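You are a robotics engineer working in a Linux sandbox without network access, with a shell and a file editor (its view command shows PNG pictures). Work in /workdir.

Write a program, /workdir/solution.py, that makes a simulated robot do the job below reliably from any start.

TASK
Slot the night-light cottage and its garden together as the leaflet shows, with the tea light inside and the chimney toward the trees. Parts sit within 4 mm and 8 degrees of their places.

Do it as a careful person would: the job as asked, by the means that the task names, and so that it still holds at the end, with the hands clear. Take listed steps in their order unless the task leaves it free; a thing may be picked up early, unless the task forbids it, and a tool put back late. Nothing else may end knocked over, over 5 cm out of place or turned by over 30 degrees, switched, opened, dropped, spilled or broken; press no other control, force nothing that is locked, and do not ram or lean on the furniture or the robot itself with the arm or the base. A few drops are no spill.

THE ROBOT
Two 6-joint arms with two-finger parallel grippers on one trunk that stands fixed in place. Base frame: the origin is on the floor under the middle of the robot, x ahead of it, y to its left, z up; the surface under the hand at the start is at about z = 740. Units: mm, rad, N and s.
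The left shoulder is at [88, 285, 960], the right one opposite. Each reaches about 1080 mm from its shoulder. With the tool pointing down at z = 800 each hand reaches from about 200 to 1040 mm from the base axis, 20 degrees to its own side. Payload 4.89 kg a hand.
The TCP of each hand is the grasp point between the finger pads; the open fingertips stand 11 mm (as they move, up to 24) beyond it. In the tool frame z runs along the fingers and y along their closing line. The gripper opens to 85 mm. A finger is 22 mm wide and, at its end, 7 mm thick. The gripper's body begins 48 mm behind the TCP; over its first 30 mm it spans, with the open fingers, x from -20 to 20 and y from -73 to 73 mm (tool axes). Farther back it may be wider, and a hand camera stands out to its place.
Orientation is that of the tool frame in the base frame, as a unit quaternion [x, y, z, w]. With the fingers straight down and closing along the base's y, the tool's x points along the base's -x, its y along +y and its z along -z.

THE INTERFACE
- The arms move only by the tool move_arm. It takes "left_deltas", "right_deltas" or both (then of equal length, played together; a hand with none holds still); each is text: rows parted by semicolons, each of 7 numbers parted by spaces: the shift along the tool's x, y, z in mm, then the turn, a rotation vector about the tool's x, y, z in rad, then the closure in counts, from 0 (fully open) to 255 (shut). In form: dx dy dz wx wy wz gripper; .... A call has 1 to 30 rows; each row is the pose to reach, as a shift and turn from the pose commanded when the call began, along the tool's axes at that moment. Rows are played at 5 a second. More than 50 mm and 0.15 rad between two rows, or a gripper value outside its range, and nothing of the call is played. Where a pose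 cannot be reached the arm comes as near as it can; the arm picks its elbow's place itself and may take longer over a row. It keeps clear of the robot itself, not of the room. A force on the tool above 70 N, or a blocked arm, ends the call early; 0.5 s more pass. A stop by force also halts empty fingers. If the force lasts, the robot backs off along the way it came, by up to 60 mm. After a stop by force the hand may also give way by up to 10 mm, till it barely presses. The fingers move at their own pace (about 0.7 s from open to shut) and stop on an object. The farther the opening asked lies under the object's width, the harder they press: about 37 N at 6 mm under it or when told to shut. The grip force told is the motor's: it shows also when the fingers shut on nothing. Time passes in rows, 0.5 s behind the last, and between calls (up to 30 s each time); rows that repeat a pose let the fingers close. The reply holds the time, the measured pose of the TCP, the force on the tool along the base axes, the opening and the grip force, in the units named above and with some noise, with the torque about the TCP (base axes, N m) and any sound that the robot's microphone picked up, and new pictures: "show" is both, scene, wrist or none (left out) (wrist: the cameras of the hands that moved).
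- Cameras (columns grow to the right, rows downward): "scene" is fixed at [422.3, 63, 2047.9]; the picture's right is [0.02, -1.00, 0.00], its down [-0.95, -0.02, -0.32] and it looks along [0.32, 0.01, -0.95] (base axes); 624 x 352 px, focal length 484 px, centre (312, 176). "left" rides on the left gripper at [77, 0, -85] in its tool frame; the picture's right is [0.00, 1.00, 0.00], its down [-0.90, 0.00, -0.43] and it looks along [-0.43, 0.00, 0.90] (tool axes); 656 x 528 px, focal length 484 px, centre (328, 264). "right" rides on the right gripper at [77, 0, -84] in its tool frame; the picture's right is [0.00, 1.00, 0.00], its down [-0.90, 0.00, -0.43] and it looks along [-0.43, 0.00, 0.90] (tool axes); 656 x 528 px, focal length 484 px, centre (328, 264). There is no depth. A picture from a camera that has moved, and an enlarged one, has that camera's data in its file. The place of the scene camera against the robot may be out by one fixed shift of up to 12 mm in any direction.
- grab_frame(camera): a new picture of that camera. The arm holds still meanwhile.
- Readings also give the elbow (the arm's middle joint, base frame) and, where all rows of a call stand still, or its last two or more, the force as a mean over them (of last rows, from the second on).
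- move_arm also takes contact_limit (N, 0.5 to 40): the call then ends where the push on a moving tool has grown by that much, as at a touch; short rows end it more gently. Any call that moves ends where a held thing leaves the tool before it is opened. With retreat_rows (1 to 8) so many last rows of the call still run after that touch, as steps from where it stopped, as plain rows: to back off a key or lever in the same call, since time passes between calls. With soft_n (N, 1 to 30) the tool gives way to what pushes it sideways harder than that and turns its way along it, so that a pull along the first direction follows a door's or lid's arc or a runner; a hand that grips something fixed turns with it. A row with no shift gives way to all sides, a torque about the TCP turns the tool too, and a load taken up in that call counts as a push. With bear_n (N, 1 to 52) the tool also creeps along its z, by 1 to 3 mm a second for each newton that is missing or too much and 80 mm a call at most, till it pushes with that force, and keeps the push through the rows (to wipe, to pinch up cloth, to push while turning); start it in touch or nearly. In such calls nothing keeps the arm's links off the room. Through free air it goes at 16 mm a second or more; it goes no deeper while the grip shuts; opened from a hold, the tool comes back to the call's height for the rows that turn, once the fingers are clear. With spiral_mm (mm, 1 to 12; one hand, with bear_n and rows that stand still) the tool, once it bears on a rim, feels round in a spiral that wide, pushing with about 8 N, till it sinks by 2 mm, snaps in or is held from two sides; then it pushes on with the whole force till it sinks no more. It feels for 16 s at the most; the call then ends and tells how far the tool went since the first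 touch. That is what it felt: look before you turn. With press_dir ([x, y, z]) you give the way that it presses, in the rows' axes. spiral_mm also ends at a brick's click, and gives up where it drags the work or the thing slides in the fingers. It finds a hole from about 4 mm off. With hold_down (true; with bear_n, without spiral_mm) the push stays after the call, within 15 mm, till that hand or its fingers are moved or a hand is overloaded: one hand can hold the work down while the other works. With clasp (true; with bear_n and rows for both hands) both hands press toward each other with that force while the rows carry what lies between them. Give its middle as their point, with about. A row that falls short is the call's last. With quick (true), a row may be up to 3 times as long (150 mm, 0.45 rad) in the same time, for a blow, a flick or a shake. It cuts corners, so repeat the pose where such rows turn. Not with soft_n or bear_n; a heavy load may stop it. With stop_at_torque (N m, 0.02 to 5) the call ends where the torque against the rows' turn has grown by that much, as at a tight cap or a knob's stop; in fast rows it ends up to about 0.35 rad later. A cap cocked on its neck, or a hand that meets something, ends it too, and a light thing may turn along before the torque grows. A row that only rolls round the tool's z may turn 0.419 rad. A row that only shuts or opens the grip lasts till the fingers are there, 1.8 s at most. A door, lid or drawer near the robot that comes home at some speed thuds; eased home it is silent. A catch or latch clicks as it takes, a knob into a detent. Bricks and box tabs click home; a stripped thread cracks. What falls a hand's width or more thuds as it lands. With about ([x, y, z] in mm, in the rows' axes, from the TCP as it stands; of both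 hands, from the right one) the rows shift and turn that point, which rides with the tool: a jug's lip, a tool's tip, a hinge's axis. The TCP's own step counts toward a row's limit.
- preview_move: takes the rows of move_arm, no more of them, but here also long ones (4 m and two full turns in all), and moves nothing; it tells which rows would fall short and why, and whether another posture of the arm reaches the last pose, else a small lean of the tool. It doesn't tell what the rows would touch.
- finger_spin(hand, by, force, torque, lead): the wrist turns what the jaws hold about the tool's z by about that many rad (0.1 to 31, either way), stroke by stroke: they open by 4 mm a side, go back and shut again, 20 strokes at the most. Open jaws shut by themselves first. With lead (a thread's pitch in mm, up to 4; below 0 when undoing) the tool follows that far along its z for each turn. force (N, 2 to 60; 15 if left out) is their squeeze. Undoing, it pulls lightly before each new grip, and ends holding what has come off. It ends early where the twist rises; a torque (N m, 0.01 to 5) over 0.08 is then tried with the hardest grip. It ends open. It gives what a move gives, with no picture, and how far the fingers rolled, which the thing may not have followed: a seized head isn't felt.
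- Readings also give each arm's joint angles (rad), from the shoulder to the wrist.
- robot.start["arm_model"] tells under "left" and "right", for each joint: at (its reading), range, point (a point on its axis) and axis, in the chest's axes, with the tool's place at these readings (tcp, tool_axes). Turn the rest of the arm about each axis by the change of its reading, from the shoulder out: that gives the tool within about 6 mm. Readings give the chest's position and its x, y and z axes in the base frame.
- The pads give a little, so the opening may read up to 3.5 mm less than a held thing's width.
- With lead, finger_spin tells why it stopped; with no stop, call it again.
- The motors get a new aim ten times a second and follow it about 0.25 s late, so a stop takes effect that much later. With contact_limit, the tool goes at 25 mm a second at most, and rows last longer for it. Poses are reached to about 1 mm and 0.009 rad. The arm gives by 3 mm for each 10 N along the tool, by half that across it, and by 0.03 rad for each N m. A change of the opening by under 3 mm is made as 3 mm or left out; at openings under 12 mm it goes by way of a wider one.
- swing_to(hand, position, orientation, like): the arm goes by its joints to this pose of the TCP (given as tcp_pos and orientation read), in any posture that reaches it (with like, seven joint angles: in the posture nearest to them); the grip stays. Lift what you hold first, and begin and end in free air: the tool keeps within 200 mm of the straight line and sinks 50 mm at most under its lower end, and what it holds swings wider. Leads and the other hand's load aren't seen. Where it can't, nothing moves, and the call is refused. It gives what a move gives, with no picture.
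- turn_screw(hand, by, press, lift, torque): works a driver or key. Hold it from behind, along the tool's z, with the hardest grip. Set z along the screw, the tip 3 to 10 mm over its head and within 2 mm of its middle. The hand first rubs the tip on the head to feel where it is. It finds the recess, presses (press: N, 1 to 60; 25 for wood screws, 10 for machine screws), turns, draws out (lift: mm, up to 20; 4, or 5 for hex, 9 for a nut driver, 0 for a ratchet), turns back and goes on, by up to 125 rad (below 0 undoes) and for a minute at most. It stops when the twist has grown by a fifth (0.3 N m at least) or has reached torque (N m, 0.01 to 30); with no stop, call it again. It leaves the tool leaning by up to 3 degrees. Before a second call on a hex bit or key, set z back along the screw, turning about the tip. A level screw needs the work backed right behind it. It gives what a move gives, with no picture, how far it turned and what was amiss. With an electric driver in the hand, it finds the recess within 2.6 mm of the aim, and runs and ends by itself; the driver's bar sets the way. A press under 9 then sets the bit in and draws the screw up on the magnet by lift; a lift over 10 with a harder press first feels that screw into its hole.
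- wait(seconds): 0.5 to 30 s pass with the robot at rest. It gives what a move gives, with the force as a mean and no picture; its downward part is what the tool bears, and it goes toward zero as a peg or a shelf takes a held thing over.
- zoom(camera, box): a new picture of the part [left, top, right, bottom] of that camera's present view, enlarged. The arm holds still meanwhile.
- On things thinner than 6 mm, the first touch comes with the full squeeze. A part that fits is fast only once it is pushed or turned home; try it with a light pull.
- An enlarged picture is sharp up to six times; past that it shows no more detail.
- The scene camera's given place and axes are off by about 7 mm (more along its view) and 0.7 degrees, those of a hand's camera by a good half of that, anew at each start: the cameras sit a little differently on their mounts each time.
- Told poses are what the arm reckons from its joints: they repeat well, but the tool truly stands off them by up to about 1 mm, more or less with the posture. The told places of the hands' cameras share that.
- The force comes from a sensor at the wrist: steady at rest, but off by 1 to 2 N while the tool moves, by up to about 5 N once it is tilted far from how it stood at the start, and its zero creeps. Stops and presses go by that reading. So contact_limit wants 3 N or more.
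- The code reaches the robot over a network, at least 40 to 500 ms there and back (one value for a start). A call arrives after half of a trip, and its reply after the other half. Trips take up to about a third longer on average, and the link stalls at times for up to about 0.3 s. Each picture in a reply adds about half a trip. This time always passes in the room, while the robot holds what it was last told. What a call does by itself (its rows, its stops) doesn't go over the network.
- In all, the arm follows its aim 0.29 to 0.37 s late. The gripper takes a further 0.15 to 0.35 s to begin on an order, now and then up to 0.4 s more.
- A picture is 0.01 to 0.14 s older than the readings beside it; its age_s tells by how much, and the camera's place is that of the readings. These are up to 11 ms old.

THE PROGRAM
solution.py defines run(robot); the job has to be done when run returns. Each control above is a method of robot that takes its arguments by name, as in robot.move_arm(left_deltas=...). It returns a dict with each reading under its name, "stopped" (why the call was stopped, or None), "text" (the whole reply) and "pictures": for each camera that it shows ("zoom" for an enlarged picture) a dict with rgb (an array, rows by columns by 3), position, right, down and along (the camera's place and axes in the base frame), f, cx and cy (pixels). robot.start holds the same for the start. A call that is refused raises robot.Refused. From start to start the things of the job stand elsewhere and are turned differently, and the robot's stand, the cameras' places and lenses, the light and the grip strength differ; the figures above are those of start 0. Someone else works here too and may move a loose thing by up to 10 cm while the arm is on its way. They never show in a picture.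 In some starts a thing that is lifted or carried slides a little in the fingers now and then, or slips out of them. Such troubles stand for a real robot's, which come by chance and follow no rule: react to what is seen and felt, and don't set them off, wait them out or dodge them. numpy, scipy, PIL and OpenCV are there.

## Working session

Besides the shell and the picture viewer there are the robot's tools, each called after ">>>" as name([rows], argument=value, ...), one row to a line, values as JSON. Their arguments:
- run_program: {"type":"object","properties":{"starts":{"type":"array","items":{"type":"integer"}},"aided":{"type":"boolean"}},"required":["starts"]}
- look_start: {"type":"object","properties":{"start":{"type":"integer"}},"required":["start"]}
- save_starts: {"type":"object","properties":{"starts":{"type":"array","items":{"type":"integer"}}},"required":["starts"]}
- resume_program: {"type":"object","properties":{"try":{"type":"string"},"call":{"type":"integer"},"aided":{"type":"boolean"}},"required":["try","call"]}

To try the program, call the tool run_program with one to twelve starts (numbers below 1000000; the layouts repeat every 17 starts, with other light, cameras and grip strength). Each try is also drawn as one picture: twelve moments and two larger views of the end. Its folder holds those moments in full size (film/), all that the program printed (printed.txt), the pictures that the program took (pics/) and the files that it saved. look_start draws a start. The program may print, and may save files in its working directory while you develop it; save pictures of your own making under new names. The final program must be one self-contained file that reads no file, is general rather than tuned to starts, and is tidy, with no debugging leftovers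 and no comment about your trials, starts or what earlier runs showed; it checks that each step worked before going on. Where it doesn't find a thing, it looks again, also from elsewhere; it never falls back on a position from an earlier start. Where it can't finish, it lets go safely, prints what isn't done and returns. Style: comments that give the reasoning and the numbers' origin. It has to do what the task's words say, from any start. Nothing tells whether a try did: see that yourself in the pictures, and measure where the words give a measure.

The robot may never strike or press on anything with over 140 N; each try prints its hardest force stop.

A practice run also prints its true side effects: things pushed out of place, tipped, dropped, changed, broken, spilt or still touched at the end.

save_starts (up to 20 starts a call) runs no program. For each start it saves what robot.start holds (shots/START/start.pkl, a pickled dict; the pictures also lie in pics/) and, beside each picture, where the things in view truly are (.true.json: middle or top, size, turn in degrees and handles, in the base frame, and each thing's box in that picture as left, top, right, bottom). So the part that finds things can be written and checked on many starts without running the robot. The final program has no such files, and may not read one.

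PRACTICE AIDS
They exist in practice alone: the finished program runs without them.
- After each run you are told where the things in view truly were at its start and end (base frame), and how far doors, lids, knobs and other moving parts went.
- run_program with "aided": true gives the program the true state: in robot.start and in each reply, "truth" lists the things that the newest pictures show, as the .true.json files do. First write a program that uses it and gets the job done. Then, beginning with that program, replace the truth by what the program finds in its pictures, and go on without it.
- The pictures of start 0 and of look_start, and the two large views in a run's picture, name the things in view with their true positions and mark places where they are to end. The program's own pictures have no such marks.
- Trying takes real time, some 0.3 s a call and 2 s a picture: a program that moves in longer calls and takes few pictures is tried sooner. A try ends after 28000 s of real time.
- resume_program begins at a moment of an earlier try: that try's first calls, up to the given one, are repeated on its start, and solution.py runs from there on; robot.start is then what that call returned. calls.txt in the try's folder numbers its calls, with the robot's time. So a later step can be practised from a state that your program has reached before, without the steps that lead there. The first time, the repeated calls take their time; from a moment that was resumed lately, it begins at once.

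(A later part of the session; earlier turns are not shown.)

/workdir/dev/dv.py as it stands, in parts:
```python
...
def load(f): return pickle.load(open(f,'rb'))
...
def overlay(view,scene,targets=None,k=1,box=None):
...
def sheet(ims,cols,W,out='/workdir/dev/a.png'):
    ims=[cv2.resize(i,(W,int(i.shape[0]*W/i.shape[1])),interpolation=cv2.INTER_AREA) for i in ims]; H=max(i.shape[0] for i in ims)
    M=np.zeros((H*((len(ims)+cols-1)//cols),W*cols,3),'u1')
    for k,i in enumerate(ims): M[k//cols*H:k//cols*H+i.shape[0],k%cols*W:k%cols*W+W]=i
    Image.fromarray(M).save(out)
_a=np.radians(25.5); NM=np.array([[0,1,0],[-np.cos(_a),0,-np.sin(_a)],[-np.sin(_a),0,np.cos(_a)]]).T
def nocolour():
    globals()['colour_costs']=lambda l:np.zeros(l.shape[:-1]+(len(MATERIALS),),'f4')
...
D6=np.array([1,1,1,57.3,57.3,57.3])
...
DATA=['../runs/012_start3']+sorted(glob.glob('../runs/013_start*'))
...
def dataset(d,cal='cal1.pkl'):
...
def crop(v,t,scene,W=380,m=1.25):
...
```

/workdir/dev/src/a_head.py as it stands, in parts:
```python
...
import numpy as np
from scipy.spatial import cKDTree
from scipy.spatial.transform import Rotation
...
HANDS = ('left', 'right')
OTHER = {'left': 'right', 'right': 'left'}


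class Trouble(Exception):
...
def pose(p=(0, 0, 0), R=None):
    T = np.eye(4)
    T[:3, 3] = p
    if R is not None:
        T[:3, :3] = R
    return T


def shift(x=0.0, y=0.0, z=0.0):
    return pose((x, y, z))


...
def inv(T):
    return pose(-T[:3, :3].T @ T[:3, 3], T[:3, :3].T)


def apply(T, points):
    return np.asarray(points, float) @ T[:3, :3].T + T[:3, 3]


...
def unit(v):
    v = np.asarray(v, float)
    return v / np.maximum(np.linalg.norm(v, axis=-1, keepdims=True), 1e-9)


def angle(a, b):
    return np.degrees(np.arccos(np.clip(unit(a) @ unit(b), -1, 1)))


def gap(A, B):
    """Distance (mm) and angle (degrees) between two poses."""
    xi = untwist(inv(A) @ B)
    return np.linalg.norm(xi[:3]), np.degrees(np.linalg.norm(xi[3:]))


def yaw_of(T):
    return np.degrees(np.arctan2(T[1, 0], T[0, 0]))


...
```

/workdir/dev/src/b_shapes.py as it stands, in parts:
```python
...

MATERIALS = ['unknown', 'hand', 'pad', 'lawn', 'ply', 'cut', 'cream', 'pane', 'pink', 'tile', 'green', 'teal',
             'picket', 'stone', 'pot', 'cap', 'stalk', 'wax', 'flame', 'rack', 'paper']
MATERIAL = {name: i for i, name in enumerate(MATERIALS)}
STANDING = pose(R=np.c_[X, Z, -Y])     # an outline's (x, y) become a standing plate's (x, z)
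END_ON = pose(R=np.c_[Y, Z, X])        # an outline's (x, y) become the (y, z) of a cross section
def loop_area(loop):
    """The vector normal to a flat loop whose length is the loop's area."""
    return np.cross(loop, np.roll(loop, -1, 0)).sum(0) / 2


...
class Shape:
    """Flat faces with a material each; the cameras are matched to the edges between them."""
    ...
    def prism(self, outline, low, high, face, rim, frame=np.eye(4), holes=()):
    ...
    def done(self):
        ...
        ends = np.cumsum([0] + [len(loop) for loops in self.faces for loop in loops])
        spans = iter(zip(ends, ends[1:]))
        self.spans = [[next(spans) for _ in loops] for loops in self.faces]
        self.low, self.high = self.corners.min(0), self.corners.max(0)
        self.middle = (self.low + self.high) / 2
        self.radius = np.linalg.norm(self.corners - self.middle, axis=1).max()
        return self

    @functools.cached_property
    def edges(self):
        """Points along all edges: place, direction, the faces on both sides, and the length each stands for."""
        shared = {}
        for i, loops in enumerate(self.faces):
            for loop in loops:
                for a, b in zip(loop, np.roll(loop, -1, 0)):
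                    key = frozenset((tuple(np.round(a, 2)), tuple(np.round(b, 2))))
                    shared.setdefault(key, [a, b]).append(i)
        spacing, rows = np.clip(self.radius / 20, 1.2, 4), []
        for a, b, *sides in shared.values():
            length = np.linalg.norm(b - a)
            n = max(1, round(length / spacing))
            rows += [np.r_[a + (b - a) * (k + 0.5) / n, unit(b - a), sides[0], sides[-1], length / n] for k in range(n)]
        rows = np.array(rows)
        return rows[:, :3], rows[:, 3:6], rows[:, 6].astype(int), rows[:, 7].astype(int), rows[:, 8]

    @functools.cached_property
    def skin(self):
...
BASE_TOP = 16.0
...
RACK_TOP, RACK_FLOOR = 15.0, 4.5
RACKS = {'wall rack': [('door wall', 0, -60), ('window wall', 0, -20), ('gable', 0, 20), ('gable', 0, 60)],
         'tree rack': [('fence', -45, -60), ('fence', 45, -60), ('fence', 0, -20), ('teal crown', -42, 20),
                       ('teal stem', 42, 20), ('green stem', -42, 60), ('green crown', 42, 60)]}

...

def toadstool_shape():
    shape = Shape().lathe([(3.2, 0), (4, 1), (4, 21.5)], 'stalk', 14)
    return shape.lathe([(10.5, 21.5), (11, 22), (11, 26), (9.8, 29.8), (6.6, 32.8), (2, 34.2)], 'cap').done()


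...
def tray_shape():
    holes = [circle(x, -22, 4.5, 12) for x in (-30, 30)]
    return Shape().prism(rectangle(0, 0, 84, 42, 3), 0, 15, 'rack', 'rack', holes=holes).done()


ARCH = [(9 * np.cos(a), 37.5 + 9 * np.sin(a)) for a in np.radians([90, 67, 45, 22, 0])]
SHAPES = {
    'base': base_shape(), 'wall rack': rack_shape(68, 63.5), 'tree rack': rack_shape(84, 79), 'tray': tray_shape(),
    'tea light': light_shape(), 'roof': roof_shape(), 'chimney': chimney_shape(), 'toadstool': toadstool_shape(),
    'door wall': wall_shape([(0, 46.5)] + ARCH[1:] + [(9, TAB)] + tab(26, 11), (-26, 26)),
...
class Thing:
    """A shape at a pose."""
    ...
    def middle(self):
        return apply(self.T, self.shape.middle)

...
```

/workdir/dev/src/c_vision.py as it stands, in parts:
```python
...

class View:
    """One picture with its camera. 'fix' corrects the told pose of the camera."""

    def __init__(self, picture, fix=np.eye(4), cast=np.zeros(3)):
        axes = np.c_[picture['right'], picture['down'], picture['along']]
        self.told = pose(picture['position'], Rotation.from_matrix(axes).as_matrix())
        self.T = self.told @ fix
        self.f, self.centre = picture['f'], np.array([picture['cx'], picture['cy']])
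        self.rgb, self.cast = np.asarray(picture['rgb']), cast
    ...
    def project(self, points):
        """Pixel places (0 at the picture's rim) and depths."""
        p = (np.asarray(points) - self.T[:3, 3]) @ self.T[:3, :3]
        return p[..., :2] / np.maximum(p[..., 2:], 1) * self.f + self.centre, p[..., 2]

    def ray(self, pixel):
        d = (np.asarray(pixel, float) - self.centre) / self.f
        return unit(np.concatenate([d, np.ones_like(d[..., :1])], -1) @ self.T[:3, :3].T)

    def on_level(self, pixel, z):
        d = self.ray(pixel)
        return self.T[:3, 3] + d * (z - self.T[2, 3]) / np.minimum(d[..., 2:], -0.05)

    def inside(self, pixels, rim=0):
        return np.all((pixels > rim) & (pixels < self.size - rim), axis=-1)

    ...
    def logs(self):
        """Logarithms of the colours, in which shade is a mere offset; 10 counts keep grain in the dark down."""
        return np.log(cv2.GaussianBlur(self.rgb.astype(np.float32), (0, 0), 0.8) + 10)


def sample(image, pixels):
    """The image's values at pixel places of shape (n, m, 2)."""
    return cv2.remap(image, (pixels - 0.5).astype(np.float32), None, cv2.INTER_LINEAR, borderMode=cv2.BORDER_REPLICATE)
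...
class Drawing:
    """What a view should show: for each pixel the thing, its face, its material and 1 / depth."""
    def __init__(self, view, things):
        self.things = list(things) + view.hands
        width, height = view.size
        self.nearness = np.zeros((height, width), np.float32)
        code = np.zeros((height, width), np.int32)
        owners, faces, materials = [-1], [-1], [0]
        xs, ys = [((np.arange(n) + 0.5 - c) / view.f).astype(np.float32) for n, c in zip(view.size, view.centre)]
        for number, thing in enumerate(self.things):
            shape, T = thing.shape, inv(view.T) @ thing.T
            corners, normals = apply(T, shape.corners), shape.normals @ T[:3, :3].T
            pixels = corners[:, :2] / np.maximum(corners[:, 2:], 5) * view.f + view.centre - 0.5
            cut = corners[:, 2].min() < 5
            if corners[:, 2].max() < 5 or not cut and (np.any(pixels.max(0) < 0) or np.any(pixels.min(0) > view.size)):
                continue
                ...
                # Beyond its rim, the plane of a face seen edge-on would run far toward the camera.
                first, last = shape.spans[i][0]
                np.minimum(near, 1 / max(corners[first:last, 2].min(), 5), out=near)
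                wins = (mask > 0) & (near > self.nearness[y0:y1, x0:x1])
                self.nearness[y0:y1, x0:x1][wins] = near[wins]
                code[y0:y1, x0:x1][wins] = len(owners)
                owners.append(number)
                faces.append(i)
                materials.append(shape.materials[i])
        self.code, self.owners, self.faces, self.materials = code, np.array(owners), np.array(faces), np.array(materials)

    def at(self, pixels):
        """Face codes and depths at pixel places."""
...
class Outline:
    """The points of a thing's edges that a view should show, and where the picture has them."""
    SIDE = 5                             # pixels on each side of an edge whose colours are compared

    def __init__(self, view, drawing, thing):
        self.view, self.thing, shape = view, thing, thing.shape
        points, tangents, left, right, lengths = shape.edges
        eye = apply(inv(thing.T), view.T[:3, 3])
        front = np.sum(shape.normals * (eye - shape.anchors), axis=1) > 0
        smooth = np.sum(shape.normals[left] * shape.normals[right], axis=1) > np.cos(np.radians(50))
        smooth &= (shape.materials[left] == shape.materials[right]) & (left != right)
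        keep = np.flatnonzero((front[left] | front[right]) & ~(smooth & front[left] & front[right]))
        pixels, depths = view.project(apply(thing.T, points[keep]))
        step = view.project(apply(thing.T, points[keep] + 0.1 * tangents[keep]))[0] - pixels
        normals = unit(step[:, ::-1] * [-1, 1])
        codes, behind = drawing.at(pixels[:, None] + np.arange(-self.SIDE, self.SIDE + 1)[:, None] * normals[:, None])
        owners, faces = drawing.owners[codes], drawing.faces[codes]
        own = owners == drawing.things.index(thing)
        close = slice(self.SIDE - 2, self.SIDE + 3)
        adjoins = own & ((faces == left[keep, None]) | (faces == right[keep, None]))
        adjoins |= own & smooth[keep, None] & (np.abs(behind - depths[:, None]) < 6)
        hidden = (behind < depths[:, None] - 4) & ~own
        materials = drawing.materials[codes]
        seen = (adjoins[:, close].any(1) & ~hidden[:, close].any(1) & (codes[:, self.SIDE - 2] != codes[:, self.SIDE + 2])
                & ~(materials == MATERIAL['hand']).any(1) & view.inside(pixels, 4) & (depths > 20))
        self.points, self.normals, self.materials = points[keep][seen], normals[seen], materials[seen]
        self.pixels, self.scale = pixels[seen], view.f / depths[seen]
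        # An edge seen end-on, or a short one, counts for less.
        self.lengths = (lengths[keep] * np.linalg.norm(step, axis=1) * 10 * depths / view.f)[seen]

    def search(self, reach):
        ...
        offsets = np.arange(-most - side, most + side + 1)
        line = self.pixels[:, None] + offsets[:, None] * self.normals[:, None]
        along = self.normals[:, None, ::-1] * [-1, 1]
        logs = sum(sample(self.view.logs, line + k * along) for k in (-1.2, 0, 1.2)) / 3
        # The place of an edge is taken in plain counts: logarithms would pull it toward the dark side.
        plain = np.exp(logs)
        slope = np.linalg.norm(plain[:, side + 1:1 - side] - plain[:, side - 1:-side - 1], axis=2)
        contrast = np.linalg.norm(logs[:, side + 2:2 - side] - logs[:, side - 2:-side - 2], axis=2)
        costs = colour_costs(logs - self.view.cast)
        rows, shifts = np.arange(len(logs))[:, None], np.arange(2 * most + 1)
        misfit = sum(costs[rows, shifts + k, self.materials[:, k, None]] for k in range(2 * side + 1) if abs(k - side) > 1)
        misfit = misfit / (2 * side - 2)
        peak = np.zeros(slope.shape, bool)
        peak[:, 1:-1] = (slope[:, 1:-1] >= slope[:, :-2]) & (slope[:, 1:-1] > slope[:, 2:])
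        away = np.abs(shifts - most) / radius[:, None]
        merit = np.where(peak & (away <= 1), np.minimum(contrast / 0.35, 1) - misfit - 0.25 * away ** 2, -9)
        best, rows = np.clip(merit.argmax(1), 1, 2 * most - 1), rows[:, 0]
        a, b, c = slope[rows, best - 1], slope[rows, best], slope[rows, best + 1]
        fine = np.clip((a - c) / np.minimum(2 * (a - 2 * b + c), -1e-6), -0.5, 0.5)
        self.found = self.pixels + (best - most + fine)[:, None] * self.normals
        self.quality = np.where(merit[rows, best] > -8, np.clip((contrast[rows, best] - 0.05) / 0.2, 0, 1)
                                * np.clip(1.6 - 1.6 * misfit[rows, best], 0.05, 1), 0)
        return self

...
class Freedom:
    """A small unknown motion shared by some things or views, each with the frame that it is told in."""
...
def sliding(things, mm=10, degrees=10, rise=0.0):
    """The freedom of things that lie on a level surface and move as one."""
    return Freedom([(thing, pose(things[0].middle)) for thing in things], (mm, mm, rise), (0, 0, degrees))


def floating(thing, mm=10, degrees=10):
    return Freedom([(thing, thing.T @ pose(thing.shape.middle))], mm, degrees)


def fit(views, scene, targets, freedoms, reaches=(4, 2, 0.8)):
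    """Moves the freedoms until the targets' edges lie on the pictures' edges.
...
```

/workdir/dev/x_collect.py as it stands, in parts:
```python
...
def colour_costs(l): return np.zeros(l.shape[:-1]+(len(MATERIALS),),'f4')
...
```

View /workdir/dev/a.png

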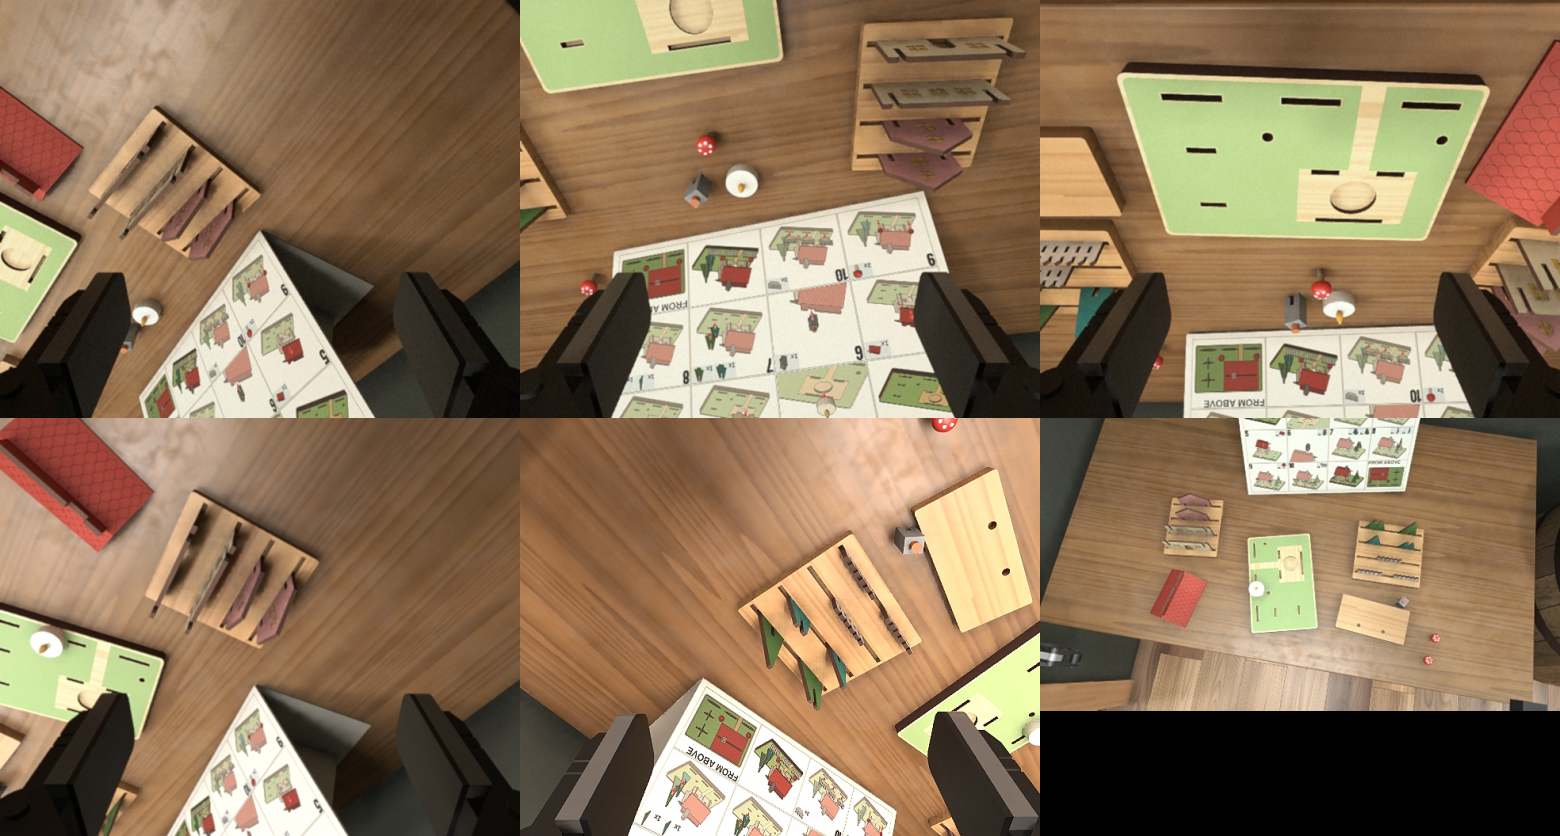

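```bash
cd /workdir/dev; python3 - <<'EOF'
f='src/b_shapes.py'; s=open(f).read()
a=s.index("MATERIALS = ["); b=s.index("STANDING = ")
s=s[:a]+'''# Each material's tone on an upright face and on a level one, as the cameras show it on average.
# A tone is the mean logarithm of the counts, then log(red / green) and log(blue / green).
TONES = {
    'table': ((4.3, 0.29, -0.35), (4.78, 0.26, -0.32)), 'rack': ((4.4, 0.35, -0.43), (5.1, 0.24, -0.35)),
    'lawn': ((4.7, -0.12, -0.4), (5.2, -0.12, -0.37)), 'ply': ((4.8, 0.17, -0.32), (5.35, 0.11, -0.25)),
    'cut': ((3.85, 0.3, -0.24), (4.44, 0.27, -0.18)), 'cream': ((4.89, 0.14, -0.23), (5.4, 0.07, -0.14)),
    'pane': ((4.55, 0.25, -0.72), (5.1, 0.18, -0.7)), 'pink': ((4.67, 0.36, -0.08), (5.22, 0.28, -0.03)),
    'tile': ((4.05, 0.86, -0.22), (4.75, 0.75, -0.14)), 'green': ((4.33, -0.24, -0.54), (4.8, -0.28, -0.48)),
    'teal': ((4.42, -0.52, -0.11), (4.9, -0.56, -0.05)), 'picket': ((5.05, 0.11, -0.14), (5.5, 0.02, -0.05)),
    'stone': ((4.47, 0.07, -0.09), (5.08, 0.02, -0.03)), 'pot': ((4.59, 0.49, -0.36), (5.03, 0.42, -0.34)),
    'cap': ((4.3, 1.05, -0.24), (4.85, 0.88, -0.13)), 'stalk': ((4.5, 0.2, -0.29), (5.3, 0.09, -0.18)),
    'wax': ((5.0, 0.05, -0.15), (5.5, 0.0, -0.04)), 'flame': ((4.95, 0.26, -0.72), (5.2, 0.2, -0.6)),
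    'paper': ((5.1, 0.05, -0.1), (5.5, 0.02, -0.06)), 'pad': ((3.8, 0.13, -0.18), (4.1, 0.1, -0.12)),
    'hand': ((3.7, 0.14, -0.16), (4.0, 0.1, -0.12)),
}
MATERIAL = {name: i for i, name in enumerate(TONES)}
'''+s[b:]
s=s.replace('''ARCH = [''','''def leaflet_shape():
    """An A3 sheet that stands like a tent, leaning back by 28 degrees; its lower edge lies along y."""
    return Shape().prism([(0, 0), (175, 0), (139, 262)], -210, 210, 'hand', 'paper', STANDING).done()


ARCH = [''')
s=s.replace("'tray': tray_shape(),\n    'tea light'","'tray': tray_shape(),\n    'leaflet': leaflet_shape(), 'tea light'")
s=s.replace('''    @functools.cached_property
    def cloud(self):''','''    @functools.cached_property
    def rests(self):
        """The directions that can point down when it lies on a level top, and how likely each is."""
        hull, centre = ConvexHull(self.corners), self.skin[0].mean(0)
        normals, heights = hull.equations[:, :3], -hull.equations @ np.r_[centre, 1]
        steady = np.all(heights[:, None] * normals @ normals.T <= heights + 0.01, axis=1)
        chances = np.linalg.norm([loop_area(self.corners[s]) for s in hull.simplices], axis=1) / heights ** 2 * steady
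        return normals, chances / chances.sum()

    @functools.cached_property
    def cloud(self):''')
open(f,'w').write(s)
f='src/a_head.py'; s=open(f).read()
s=s.replace("from scipy.spatial import cKDTree","from scipy.spatial import ConvexHull, cKDTree")
s=s.replace("OTHER = {'left': 'right', 'right': 'left'}\n","OTHER = {'left': 'right', 'right': 'left'}\nTABLE = 740.0                            # the height of the table's top, from the robot's description\n")
open(f,'w').write(s)
f='src/c_vision.py'; s=open(f).read()
s=s.replace('''class View:''','''TO_TONE = np.array([[1 / 3, 1, 0], [1 / 3, -1, -1], [1 / 3, 0, 1]], np.float32)
TONE_TABLE = np.array(list(TONES.values()), np.float32)


def tone_of(materials, facing):
    """The tone to expect on faces whose normals rise by 'facing'; the light comes from above."""
    upright, level = TONE_TABLE[materials, 0], TONE_TABLE[materials, 1]
    return upright + (level - upright) * np.clip(facing, 0, 1).astype(np.float32)[..., None]


def misfit(tones, wanted):
    """How ill tones match, from 0 to 1. Shadow darkens and gloss pales, so those two count for less."""
    bright, red, blue = np.moveaxis(tones - wanted, -1, 0)
    vivid = np.hypot(wanted[..., 1], wanted[..., 2]) + 1e-3
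    grain = 0.025 + 0.04 * np.maximum(4.3 - tones[..., 0], 0)
    pale = (red * wanted[..., 1] + blue * wanted[..., 2]) / vivid / (grain + 0.1 * vivid)
    hue = (red * wanted[..., 2] - blue * wanted[..., 1]) / vivid / (grain + 0.03 * vivid)
    square = np.maximum(bright * 5, bright * -2.5) ** 2 + pale ** 2 + hue ** 2
    return square / (square + 9)


class View:''')
s=s.replace('''        return np.log(cv2.GaussianBlur(self.rgb.astype(np.float32), (0, 0), 0.8) + 10)
''','''        return np.log(cv2.GaussianBlur(self.rgb.astype(np.float32), (0, 0), 0.8) + 10)

    def tones(self, logs):
        return logs @ TO_TONE - self.cast.astype(np.float32)
''')
s=s.replace("owners, faces, materials = [-1], [-1], [0]","owners, faces, materials, facing = [-1], [-1], [MATERIAL['table']], [1]")
s=s.replace("                materials.append(shape.materials[i])\n","                materials.append(shape.materials[i])\n                facing.append(thing.T[2, :3] @ shape.normals[i])\n")
s=s.replace("np.array(faces), np.array(materials)\n","np.array(faces), np.array(materials)\n        self.tones = tone_of(self.materials, np.array(facing))\n")
s=s.replace("""        materials = drawing.materials[codes]
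        seen""","""        seen""").replace("& ~(materials == MATERIAL['hand']).any(1)","& ~(drawing.materials[codes] == MATERIAL['hand']).any(1)")
s=s.replace("self.points, self.normals, self.materials = points[keep][seen], normals[seen], materials[seen]","self.points, self.normals, self.tones = points[keep][seen], normals[seen], drawing.tones[codes[seen]]")
s=s.replace("""        costs = colour_costs(logs - self.view.cast)
        rows, shifts = np.arange(len(logs))[:, None], np.arange(2 * most + 1)
        misfit = sum(costs[rows, shifts + k, self.materials[:, k, None]] for k in range(2 * side + 1) if abs(k - side) > 1)
        misfit = misfit / (2 * side - 2)
""","""        tones, shifts = self.view.tones(logs), np.arange(2 * most + 1)
        wrong = sum(misfit(tones[:, shifts + k], self.tones[:, k, None]) for k in side + np.array([-4, -2, 2, 4])) / 4
""").replace("1) - misfit - 0.25","1) - 1.5 * wrong - 0.25").replace("best, rows = np.clip(merit.argmax(1), 1, 2 * most - 1), rows[:, 0]","best, rows = np.clip(merit.argmax(1), 1, 2 * most - 1), np.arange(len(logs))").replace("np.clip(1.6 - 1.6 * misfit[rows, best], 0.05, 1)","np.clip(1.9 - 2 * wrong[rows, best], 0.05, 1)")
s=s.replace("    SIDE = 5 ","    SIDE = 4 ")
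open(f,'w').write(s)
EOF
cat > src/d_search.py <<'EOF'

# ---------------------------------------------------------------- finding things

# The material by which each thing is first spotted.
MARKS = {'base': 'lawn', 'leaflet': 'paper', 'wall rack': 'pink', 'tree rack': 'green', 'tray': 'rack', 'roof': 'tile',
         'tea light': 'wax', 'chimney': 'stone', 'toadstool': 'cap', 'door wall': 'cream', 'window wall': 'cream',
         'gable': 'pink', 'fence': 'picket', 'teal stem': 'teal', 'teal crown': 'teal', 'green stem': 'green',
         'green crown': 'green'}
BOARDS = ('base', 'wall rack', 'tree rack', 'tray')      # flat things that others may stand on
FIXTURES = BOARDS + ('leaflet',)                         # these are only ever found upright on the table


def ground(points, things):
    """The height of the table, or of a board on it, under each point."""
    heights = np.full(len(points), TABLE)
    for board in things:
        if board.kind in BOARDS:
            over = np.all(np.abs(apply(inv(board.T), points)[:, :2]) < board.shape.high[:2], axis=1)
            heights[over] = TABLE + board.shape.high[2]
    return heights


def within_arms(points):
    """Whether points lie where the job can be: ahead of the robot, and not far beyond the arms' reach."""
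    return (points[..., 0] > 500) & (points[..., 0] < 1250) & (np.abs(points[..., 1]) < 650)


class Search:
    """Looks for a thing, with those that ride on it, by the colours that the known things leave unexplained."""

    def __init__(self, views, known, group):
        self.views, self.known, self.kind, self.shape = views, known, group[0].kind, group[0].shape
        self.rng = np.random.default_rng(len(views) + len(known))
        skins = []
        for thing in group:
            T, (points, faces) = pose(-self.shape.middle) @ inv(group[0].T) @ thing.T, thing.shape.skin
            shape, normals = thing.shape, thing.shape.normals[faces] @ T[:3, :3].T
            # A bare face under its paint is not seen; of the base, only the paint and the rim count.
            shown = shape.painted[faces] | (normals[:, 2] < 0.9) | (thing.kind != 'base')
            shown &= (normals[:, 2] > -0.9) | (thing.kind not in FIXTURES)
            skins.append(np.c_[apply(T, points), normals, shape.materials[faces]][shown & (shape.materials[faces] != MATERIAL['hand'])])
        self.skin = self.rng.permutation(np.vstack(skins)).astype(np.float32)
        self.hull = self.shape.corners[ConvexHull(self.shape.corners).vertices] - self.shape.middle
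        self.maps = [self.unexplained(view) for view in views]

    def unexplained(self, view):
        """For every other pixel: its tone, how ill the known things explain it, whether it can tell, and their depth."""
        drawing, tones = Drawing(view, self.known), view.tones(view.logs[::2, ::2])
        code = drawing.code[::2, ::2]
        blind = np.isin(drawing.materials, [MATERIAL[name] for name in ('hand', 'pad', 'paper')])[code]
        blind = cv2.dilate(blind.astype(np.uint8), np.ones((5, 5), np.uint8)) > 0
        # The least misfit round about, so that a known thing's blurred rim leaves no trace.
        wrong = cv2.erode(misfit(tones, drawing.tones[code]), np.ones((2, 2), np.uint8))
        return np.dstack([tones, wrong, ~blind, 1 / np.maximum(drawing.nearness[::2, ::2], 1e-4)]).astype(np.float32)

    def gains(self, places, turns, count):
        """For each pose, how much better the pictures are explained with the thing in it: in all, and per area seen."""
        skin, turns = self.skin[:count], np.swapaxes(turns, 1, 2).astype(np.float32)
        points, normals = skin[:, :3] @ turns + places[:, None].astype(np.float32), skin[:, 3:6] @ turns
        wanted, gain, area = tone_of(skin[:, 6].astype(int), normals[..., 2]), 0, 1e-6
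        for view, chart in zip(self.views, self.maps):
            eye = view.T.astype(np.float32)
            rays = points - eye[:3, 3]
            local = rays @ eye[:3, :3]
            depths = np.maximum(local[..., 2], 1)
            pixels = (local[..., :2] / depths[..., None] * view.f + view.centre).astype(np.float32)
            facing = -np.einsum('ijk,ijk->ij', normals, rays) / depths
            i, j = np.nonzero((facing > 0) & view.inside(pixels, 1))
            there = chart[(pixels[i, j, 1] / 2).astype(int), (pixels[i, j, 0] / 2).astype(int)]
            weights = facing[i, j] * there[:, 4] * (depths[i, j] < there[:, 5] + 3)
            gain = gain + np.bincount(i, weights * (there[:, 3] - misfit(there[:, :3], wanted[i, j])), len(places))
            area = area + np.bincount(i, weights, len(places))
        return gain / len(skin), gain / area

    def guesses(self, count, near, radius):
        """Poses that put some point of the thing's mark on a pixel of that colour."""
        rng, mark, spots = self.rng, MATERIAL[MARKS[self.kind]], []
        for view, chart in zip(self.views, self.maps):
            best = np.min([misfit(chart[..., :3], tone_of(mark, np.array(facing))) for facing in (0, 1)], axis=0)
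            gain = cv2.blur((chart[..., 3] - best) * chart[..., 4], (3, 3))
            rows, columns = np.nonzero(gain > 0.12)
            pixels = np.c_[columns, rows] * 2.0 + 0.5
            landing = view.on_level(pixels, TABLE + 20)
            fit_for_it = within_arms(landing) & (near is None or np.linalg.norm(landing - near, axis=1) < radius)
            spots.append(np.c_[np.tile(view.T[:3, 3], (len(rows), 1)), view.ray(pixels), gain[rows, columns] ** 4][fit_for_it])
        spots = np.vstack(spots)
        if not len(spots):
            return None
        spots = spots[rng.choice(len(spots), count, p=spots[:, 6] / spots[:, 6].sum())]
        # A third each stand upright, lie in some steady way, and lean or hang anyhow.
        way = rng.integers(3, size=count) * (self.kind not in FIXTURES)
        rests, chances = self.shape.rests
        down = np.choose(way[:, None], [-Z, rests[rng.choice(len(rests), count, p=chances)], unit(rng.normal(size=(count, 3)))])
        side = unit(np.cross(down, rng.normal(size=(count, 3))))
        turns = np.stack([side, np.cross(side, down), -down], axis=1)
        marks = self.skin[self.skin[:, 6] == mark, :3]
        offsets = np.einsum('nij,nj->ni', turns, marks[rng.integers(len(marks), size=count)])
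        lift = (way == 2) * rng.exponential(15, count) - (turns[:, 2] @ self.hull.T).min(1)
        heights = np.full(count, TABLE)
        for _ in range(2):
            reach = (heights + lift + offsets[:, 2] - spots[:, 2]) / np.minimum(spots[:, 5], -0.05)
            places = spots[:, :3] + spots[:, 3:6] * reach[:, None] - offsets
            heights = heights if self.kind in FIXTURES else ground(places, self.known)
        return places, turns, way == 2

    def best(self, near=None, radius=0):
        """The likeliest poses, best first: many guesses, of which the best are bred a few times."""
        rng, guesses = self.rng, self.guesses(2500, near, radius)
        if guesses is None:
            return []
        places, turns, leaning = guesses
        size = self.shape.radius
        for spread, keep, count in ((1, 50, 60), (0.6, 36, 80), (0.4, 24, 120), (0.25, 16, 160), (0.15, 12, 200), (0, 8, 300)):
            gains = self.gains(places, turns, count)[0] * np.where(leaning, 0.9, 1)
            kept = []
            for i in np.argsort(-gains)[:400]:
                apart = np.linalg.norm(places[kept] - places[i], axis=1) > 0.3 * size
                apart |= (np.sum(turns[kept] * turns[i], axis=(1, 2)) < 2.75) | (leaning[kept] != leaning[i])
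                if len(kept) < keep and apart.all():
                    kept.append(i)
            if not spread:
                return [pose(places[i], turns[i]) @ pose(-self.shape.middle) for i in kept if gains[i] > 0.5 * gains.max() > 0]
            family = np.repeat(kept, 900 // keep)
            places, turns, leaning = places[family], turns[family], leaning[family]
            free = np.c_[leaning, leaning, np.ones(len(family))]
            noise = rng.normal(size=(2, len(family), 3)) * spread * rng.random((len(family), 1))
            noise[:, ::900 // keep] = 0
            places = places + noise[0] * free[:, ::-1].clip([1, 1, 0], 1) * 0.35 * size
            turns = Rotation.from_rotvec(noise[1] * free * 0.45).as_matrix() @ turns
            lowest = (TABLE if self.kind in FIXTURES else ground(places, self.known)) - (turns[:, 2] @ self.hull.T).min(1)
            places[:, 2] = np.where(leaning, np.maximum(places[:, 2], lowest - 16), lowest)
EOF
sed -i 's/^def nocolour():/def _nocolour():/' dv.py; echo "def nocolour(): pass" >> dv.py
cat > t9.py <<'EOF'
from dv import *
W=load('world1.pkl')
def cast_of(vs,base):
    r=[]
    for v in vs:
        D=Drawing(v,[base]); m=D.materials[D.code]==MATERIAL['lawn']; r.append((v.logs[m]@TO_TONE)[::7])
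    return np.median(np.vstack(r),0)-TONES['lawn'][1]
for d in DATA[int(sys.argv[1]):int(sys.argv[2])]:
    vs,_=dataset(d); true=[Thing(k,T) for k,T in W[d]]
    for h in HANDS:
        c=cast_of([v for v in vs if v.hand==h and v.tag=='cal'],true[0])
        for v in vs:
            if v.hand==h: v.cast=c
    V=[v for v in vs if v.tag=='survey']; known=[]; print(d[-2:],end=' ')
    for kind in ('base','leaflet','wall rack','tree rack','roof','tray','tea light','toadstool','toadstool','chimney'):
        t0=time.time()
        group=[Thing(kind,np.eye(4))]+[Thing(k,shift(x,y,RACK_FLOOR)) for k,x,y in RACKS.get(kind,[])]
        S=Search(V,known,group); res=[]; rel=[t.T for t in group]
        for T in S.best()[:4]:
            for t,r in zip(group,rel): t.T=T@r
            U=sorted([v for v in V if v.inside(v.project(group[0].middle)[0],-group[0].shape.radius/2)],key=lambda v:v.project(group[0].middle)[1])[:4]
            fr=sliding(group) if kind in FIXTURES else floating(group[0],6,15)
            s=np.array(fit(U,known+group,group,[fr],(6,3,1.5,1))); sup=s[:,0]@s[:,1]/max(s[:,1].sum(),1)
            g=S.gains(group[0].middle[None],group[0].T[None,:3,:3],400)
            res.append((sup*g[0][0],sup,g[1][0],group[0].T))
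        if not res: print(kind,'NONE',end=' | '); continue
        _,sup,fill,T=max(res,key=lambda r:r[0])
        for t,r in zip(group,rel): t.T=T@r
        known+=group; e=[(np.linalg.norm(t.middle-group[0].middle),gap(t.T,T)[1]) for t in true if t.kind==kind]
        print(kind[:6],'%.2f %.2f'%(sup,fill),'e%.0f/%.0f'%min(e) if e and min(e)[0]<30 else (group[0].middle.round().astype(int).tolist(),round(angle(T[:3,2],Z))),end=' | ',flush=True)
    print('%.1fs'%(time.time()-t0))
    pickle.dump([(t.kind,t.T) for t in known],open('found_%s.pkl'%d[-2:],'wb'))
EOF
time python3 t9.py 0 2
```

```text
t3 base 0.89 0.58 e0/0 | leafle 0.49 0.42 ([1179, -124, 871], 0) | wall r 0.86 0.04 e0/0 | tree r 0.90 0.09 e0/0 | roof 0.26 0.56 e12/128 | tray 0.87 0.21 ([739, -288, 748], 0) | tea li 0.89 0.44 e1/173 | toadst 0.25 0.47 ([737, 147, 757], 159) | toadst 0.38 0.36 ([757, 177, 747], 33) | chimne 0.88 0.36 ([1028, -240, 749], 89) | 1.7s
17 base 0.87 0.67 e0/0 | leafle 0.62 0.32 ([1129, 178, 871], 0) | wall r 0.86 0.05 e0/0 | tree r 0.91 0.07 e0/0 | roof 0.99 0.78 e1/0 | tray 0.89 0.21 ([738, -187, 748], 0) | tea li 0.89 0.27 e1/155 | toadst 0.81 0.34 e0/128 | toadst 0.92 0.32 ([661, -67, 758], 4) | chimne 0.95 0.26 e0/180 | 2.1s
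real	0m30.105s
user	0m30.169s
sys	0m0.355s
```

```bash
cd /workdir/dev; python3 - <<'EOF'
f='src/d_search.py'; s=open(f).read()
a=s.index("        # A third each stand upright"); b=s.index("        side = unit(np.cross(down")
s=s[:a]+'''        rests, chances = self.shape.rests
        down = {'upright': np.tile(-Z, (count, 1)), 'lying': rests[rng.choice(len(rests), count, p=chances)],
                'leaning': unit(rng.normal(size=(count, 3)))}[way]
'''+s[b:]
s=s.replace("def guesses(self, count, near, radius):","def guesses(self, way, count):").replace("lift = (way == 2) *","lift = (way == 'leaning') *").replace("return places, turns, way == 2","return places, turns")
a=s.index('        """Poses that put some point'); b=s.index("        spots = spots[rng.choice")
body=s[a:b]
s=s[:a]+'''        """Poses that put some point of the thing's mark on a pixel of that colour."""
        rng, spots = self.rng, self.spots
'''+s[b:]
s=s.replace("self.skin[:, 6] == mark, :3]","self.skin[:, 6] == self.mark, :3]")
s=s.replace("    def guesses(","""    def marked(self, near, radius):
        \"\"\"The rays (origin, direction, weight) of the pixels that look more like the mark than like anything known.\"\"\"
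        spots = []
        for view, chart in zip(self.views, self.maps):
            best = np.min([misfit(chart[..., :3], tone_of(self.mark, np.array(facing))) for facing in (0, 1)], axis=0)
            gain = cv2.blur((chart[..., 3] - best) * chart[..., 4], (3, 3))
            rows, columns = np.nonzero(gain > 0.12)
            pixels = np.c_[columns, rows] * 2.0 + 0.5
            landing = view.on_level(pixels, TABLE + 20)
            possible = within_arms(landing) & (near is None or np.linalg.norm(landing - near, axis=1) < radius)
            spots.append(np.c_[np.tile(view.T[:3, 3], (len(rows), 1)), view.ray(pixels), gain[rows, columns] ** 4][possible])
        return np.vstack(spots)

    def guesses(""")
s=s.replace("def __init__(self, views, known, group):","def __init__(self, views, known, group, near=None, radius=0):")
s=s.replace("        self.maps = [self.unexplained(view) for view in views]\n","        self.maps = [self.unexplained(view) for view in views]\n        self.spots = self.marked(near, radius)\n")
s=s.replace("        self.rng = np.random","        self.mark, self.rng = MATERIAL[MARKS[self.kind]], np.random").replace("self.rng = np","XX").replace("self.mark, XX.random","self.mark, self.rng = np.random") if False else s.replace("        self.rng = np.random.default_rng(len(views) + len(known))\n","        self.mark, self.rng = MATERIAL[MARKS[self.kind]], np.random.default_rng(len(views) + len(known))\n")
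s=s.replace("        for thing in group:\n            T, (points","        for thing in group[1:] if self.kind in RACKS and group[1:] else group:      # a rack's wood is too like the table\n            T, (points")
a=s.index("    def best(self")
s=s[:a]+'''    def best(self, way):
        """The likeliest poses of the thing 'upright', 'lying' or 'leaning': many guesses, the best of them bred a few times."""
        if not len(self.spots):
            return []
        (places, turns), size, leaning = self.guesses(way, 1200), self.shape.radius, way == 'leaning'
        for spread, keep, count in ((1, 24, 60), (0.6, 16, 80), (0.4, 12, 120), (0.25, 8, 160), (0.15, 6, 200), (0, 3, 300)):
            gains, kept = self.gains(places, turns, count)[0], []
            for i in np.argsort(-gains)[:300]:
                apart = np.linalg.norm(places[kept] - places[i], axis=1) > 0.3 * size
                if len(kept) < keep and np.all(apart | (np.sum(turns[kept] * turns[i], axis=(1, 2)) < 2.75)):
                    kept.append(i)
            if not spread:
                return [pose(places[i], turns[i]) @ pose(-self.shape.middle) for i in kept if gains[i] > 0.6 * gains.max() > 0]
            family = np.repeat(kept, 400 // keep)
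            noise = self.rng.normal(size=(2, len(family), 3)) * spread * self.rng.random((len(family), 1))
            noise[:, ::400 // keep] = 0
            places = places[family] + noise[0] * 0.35 * size
            turns = Rotation.from_rotvec(noise[1] * (leaning, leaning, 1) * 0.45).as_matrix() @ turns[family]
            lowest = (TABLE if self.kind in FIXTURES else ground(places, self.known)) - (turns[:, 2] @ self.hull.T).min(1)
            places[:, 2] = np.maximum(places[:, 2], lowest - BASE_TOP) if leaning else lowest
'''
open(f,'w').write(s)
s=open('t9.py').read()
s=s.replace("for T in S.best()[:4]:","for T in (T for way in (['upright'] if kind in FIXTURES else ['upright','lying','leaning']) for T in S.best(way)):\n            if res and max(r[1] for r in res)>.8 and len(res)>=2: break")
open('t9.py','w').write(s)
EOF
time (python3 t9.py 0 5 > o1.txt & python3 t9.py 5 9 > o2.txt; wait); cat o1.txt o2.txt
```

```text
t3 base 0.89 0.58 e0/0 | leafle 0.96 0.35 ([1161, -44, 871], 0) | wall r 0.86 0.16 e0/0 | tree rack NONE | roof 0.93 0.67 e1/0 | tray 0.87 0.21 ([739, -288, 748], 0) | tea li 0.89 0.47 e1/108 | toadst 0.80 0.27 ([744, -75, 757], 1) | toadst 0.80 0.37 e1/86 | chimne 0.69 0.29 ([1028, -240, 749], 89) | 2.3s
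17 base 0.87 0.67 e0/0 | leafle 0.59 0.32 ([1124, 235, 871], 0) | wall r 0.86 0.13 e0/0 | tree r 0.91 0.10 e0/0 | roof 0.97 0.78 e1/0 | tray 0.89 0.21 ([738, -187, 748], 0) | tea li 0.89 0.27 e1/87 | toadst 0.79 0.36 e1/176 | toadst 0.91 0.31 ([661, -67, 758], 3) | chimne 0.95 0.26 e0/180 | 1.1s
18 base 0.89 0.69 e0/0 | leafle 0.68 0.37 ([1141, 206, 871], 0) | wall r 0.82 0.16 e0/0 | tree r 0.90 0.12 e0/0 | roof 0.78 0.76 e2/0 | tray 0.92 0.21 ([738, -188, 747], 0) | tea li 0.91 0.40 e1/118 | toadst 0.84 0.36 e1/112 | toadst 0.77 0.30 ([653, -175, 758], 12) | chimne 0.20 0.26 ([1204, -41, 752], 115) | 3.6s
19 base 0.88 0.67 e0/0 | leafle 0.20 0.41 ([1201, -17, 871], 0) | wall r 0.87 0.15 e0/0 | tree r 0.11 0.05 ([1199, -165, 747], 0) | roof 0.93 0.71 e1/1 | tray 0.90 0.21 ([738, -239, 748], 0) | tea li 0.85 0.31 e1/176 | toadst 0.90 0.36 ([662, -43, 758], 1) | toadst 0.84 0.34 e1/162 | chimne 0.94 0.28 e0/1 | 1.1s
21 base 0.88 0.67 e0/0 | leafle 0.91 0.24 ([1160, -26, 871], 0) | wall r 0.85 0.21 e0/0 | tree r 0.91 0.19 e0/0 | roof 0.92 0.71 e1/0 | tray 0.89 0.17 ([752, -206, 748], 0) | tea li 0.93 0.32 e1/142 | toadst 0.90 0.40 e0/123 | toadst 0.98 0.40 ([676, -343, 757], 0) | chimne 0.95 0.18 e1/180 | 1.0s
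22 base 0.94 0.72 e0/0 | leafle 0.21 0.32 ([1129, 60, 871], 0) | wall r 0.85 0.15 e1/0 | tree r 0.90 0.13 e0/0 | roof 0.94 0.68 e1/0 | tray 0.92 0.22 ([737, -287, 748], 0) | tea li 0.96 0.36 e1/172 | toadst 0.79 0.33 e0/167 | toadst 0.83 0.30 ([1071, -250, 757], 2) | chimne 0.96 0.24 e1/0 | 1.1s
23 base 0.93 0.65 e0/0 | leafle 0.73 0.33 ([1141, 41, 871], 0) | wall r 0.84 0.21 e0/0 | tree r 0.90 0.13 e0/0 | roof 0.93 0.74 e2/0 | tray 0.90 0.19 ([698, -250, 747], 0) | tea li 0.89 0.28 e1/162 | toadst 0.79 0.33 e1/178 | toadst 0.79 0.29 ([682, 92, 759], 17) | chimne 0.27 0.25 ([1061, 275, 769], 67) | 3.5s
24 base 0.90 0.64 e0/0 | leafle 0.38 0.33 ([1150, 73, 871], 0) | wall r 0.87 0.17 e0/0 | tree r 0.89 0.11 e0/0 | roof 0.94 0.73 e1/0 | tray 0.91 0.20 ([738, -238, 748], 0) | tea li 0.87 0.32 e1/76 | toadst 0.89 0.39 e1/7 | toadst 0.82 0.31 ([654, -240, 758], 6) | chimne 0.92 0.20 e0/179 | 0.9s
25 base 0.88 0.74 e0/0 | leafle 0.33 0.34 ([1142, 8, 871], 0) | wall r 0.84 0.19 e0/0 | tree r 0.90 0.10 e0/0 | roof 0.90 0.74 e1/0 | tray 0.88 0.21 ([751, -256, 748], 0) | tea li 0.90 0.42 ([631, 77, 749], 151) | toadst 0.73 0.24 ([737, -155, 759], 22) | toadst 0.86 0.30 e3/161 | chimne 0.96 0.25 e0/180 | 1.1s
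real	0m50.353s
user	1m30.732s
sys	0m0.382s
```

```bash
cd /workdir/dev; python3 - <<'EOF'
f='src/d_search.py'; s=open(f).read()
s=s.replace("weights = facing[i, j] * there[:, 4] * (depths[i, j] < there[:, 5] + 3)","weights = facing[i, j] * (400 / np.maximum(depths[i, j], 100)) ** 2 * there[:, 4] * (depths[i, j] < there[:, 5] + 3)")
s=s.replace("""            gain = cv2.blur((chart[..., 3] - best) * chart[..., 4], (3, 3))
            rows, columns = np.nonzero(gain > 0.12)""","""            gain = cv2.blur((chart[..., 3] - best) * chart[..., 4], (3, 3))
            if self.kind not in FIXTURES:
                # A patch far larger than the thing (gloss, shadow, the wall) is no sign of it.
                width = int(2 * self.shape.radius * view.f / (view.T[2, 3] - TABLE)) + 3
                crowd = cv2.blur(np.maximum(gain, 0), (width, width))
                chart[..., 3] -= crowd
                gain -= crowd
            rows, columns = np.nonzero(gain > 0.12)""")
open(f,'w').write(s)
EOF
time (python3 t9.py 0 5 > o1.txt & python3 t9.py 5 9 > o2.txt; wait); cat o1.txt o2.txt | sed -E 's/(base|wall r|roof|tray|toadst) 0\.[789][^|]*\| //g'
python3 - <<'EOF'
from dv import *
vs,_=dataset(DATA[8]); known=[Thing(k,T) for k,T in load('found_25.pkl')]; t=[t for t in known if t.kind=='tea light'][0]
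V=sorted([v for v in vs if v.inside(v.project(t.middle)[0],15)],key=lambda v:-v.f/v.project(t.middle)[1])[:4]
sheet([crop(v,t,known) for v in V],4,300); print([t for t in load(DATA[8]+'/data.pkl')[1] if 'light' in t['name']])
EOF
```

```text
t3 leafle 0.97 0.32 ([1160, -43, 871], 0) | tree r 0.90 0.12 e0/0 | tea li 0.88 0.36 e1/83 | chimne 0.88 0.36 ([1028, -240, 749], 89) | 1.4s
17 leafle 0.39 0.28 ([1123, 185, 871], 0) | tree r 0.91 0.10 e0/0 | tea li 0.89 0.27 e1/152 | chimne 0.95 0.24 e0/0 | 1.1s
18 leafle 0.68 0.36 ([1141, 209, 871], 0) | tree r 0.90 0.12 e0/0 | tea li 0.92 0.32 e1/132 | chimne 0.89 0.21 e0/179 | 0.8s
19 leafle 0.29 0.34 ([1162, 4, 871], 0) | tree r 0.88 0.07 e1/0 | tea li 0.85 0.28 e1/162 | chimne 0.94 0.27 e0/1 | 1.0s
21 leafle 0.44 0.28 ([1160, -42, 871], 0) | tree r 0.91 0.19 e0/0 | tea li 0.92 0.28 e1/152 | chimne 0.95 0.18 e1/0 | 1.1s
22 leafle 0.23 0.31 ([1129, 61, 871], 0) | tree r 0.90 0.13 e0/0 | tea li 0.97 0.32 e1/165 | chimne 0.96 0.23 e1/0 | 1.0s
23 leafle 0.40 0.34 ([1138, 40, 871], 0) | tree r 0.90 0.13 e0/0 | tea li 0.89 0.26 e1/163 | chimne 0.88 0.48 ([695, -382, 752], 90) | 1.6s
24 leafle 0.78 0.34 ([1147, 61, 871], 0) | tree r 0.89 0.10 e0/0 | tea li 0.87 0.31 e1/76 | chimne 0.92 0.16 e0/1 | 0.8s
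25 leafle 0.78 0.34 ([1146, -36, 871], 0) | tree r 0.89 0.10 e0/0 | tea li 0.93 0.36 ([631, 77, 749], 151) | chimne 0.96 0.23 e0/0 | 1.0s
[{'name': 'battery tea light', 'centre': [622.0, 79.0, 764.0], 'size': [38.0, 38.0, 34.0], 'yaw': -17.0, 'tilt': 33, 'foot_top_z': [738.0, 789.0]}]
real	0m47.292s
user	1m24.724s
sys	0m0.316s
```

View /workdir/dev/a.png

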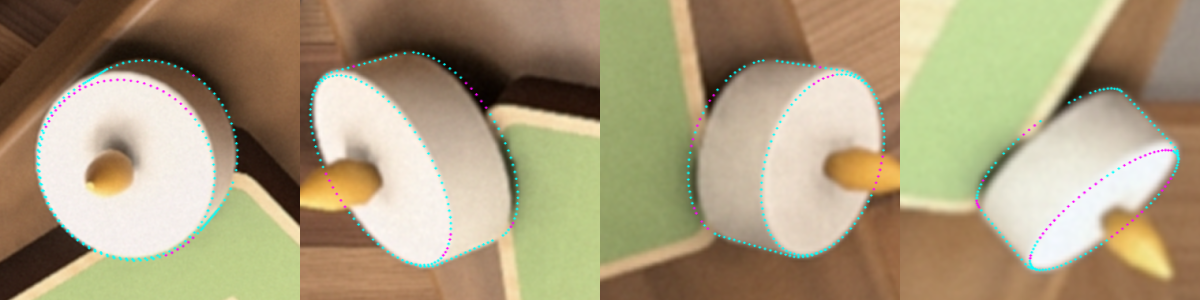

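```bash
cd /workdir/dev; cat >> dv.py <<'EOF'
def cast_of(vs,base):
    r=[]
    for v in vs:
        D=Drawing(v,[base]); m=D.materials[D.code]==MATERIAL['lawn']; r.append((v.logs[m]@TO_TONE)[::7])
    return np.median(np.vstack(r),0)-TONES['lawn'][1]
def found(d):
    vs,_=dataset(d); known=[Thing(k,T) for k,T in load('found_%s.pkl'%d[-2:])]
    for h in HANDS:
        c=cast_of([v for v in vs if v.hand==h and v.tag=='cal'],known[0])
        for v in vs:
            if v.hand==h: v.cast=c
    return vs,known
EOF
python3 - <<'EOF'
from dv import *
ims=[]
for d in DATA:
    vs,known=found(d); L=known[1]; V=[v for v in vs if v.tag!='close']; T0=L.T.copy()
    s=fit(V,known,[L],[sliding([L],20,10)],(30,20,10,5,2,1)); T1=L.T.copy()
    fr=Freedom([(L,L.T)],(5,5,0),(0,5,3)); s2=fit(V,known,[L],[fr],(10,5,2,1))
    print(d[-2:],np.round(gap(T0,T1)),np.round(s[0],2),np.round(s2[0],2),T1[:2,3],round(yaw_of(T1)),fr.value*D6)
    if d[-2:] in('19','22'): ims+=[overlay(V[i],known,[L]) for i in (1,2,8)]
sheet(ims,3,500)
EOF
```

```text
t3 [5. 1.] [   0.68 2993.53] [   0.69 2998.72] [1073.6   -49.45] 7 [ 0.03 -1.03 -0.    0.   -7.59 -0.01]
17 [7. 2.] [   0.76 4171.66] [   0.73 4157.06] [1214.    196.29] -175 [-1.43  0.15 -0.    0.    0.55  0.03]
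18 [7. 0.] [   0.76 3432.77] [   0.75 3451.22] [1052.69  203.84] 8 [-0.   -1.99  0.    0.    3.56  0.  ]
19 [15.  4.] [   0.66 4252.53] [   0.68 4235.8 ] [1073.96   13.32] 8 [-0.01 -0.19 -0.   -0.   -1.94  0.01]
21 [18.  2.] [   0.62 4176.67] [   0.66 4145.62] [1073.48  -42.7 ] 11 [-0.16 -0.21  0.    0.   -4.63 -0.04]
22 [25.  6.] [   0.18 3767.31] [   0.2 3860.4] [1044.67   60.71] -11 [  0.55   0.02   0.     0.   -17.7    0.52]
23 [4. 1.] [   0.68 4576.44] [   0.7  4584.24] [1054.71   29.49] 7 [-0.01  2.43  0.   -0.   -3.74  0.  ]
24 [20.  0.] [   0.75 4784.36] [   0.75 4798.06] [1056.5    56.69] -11 [ 0.09 -0.06  0.   -0.   -5.15  0.15]
25 [12.  0.] [   0.93 3967.82] [   0.92 3972.91] [1057.95  -28.37] 2 [-0.26  0.14  0.    0.    1.4   0.17]
```

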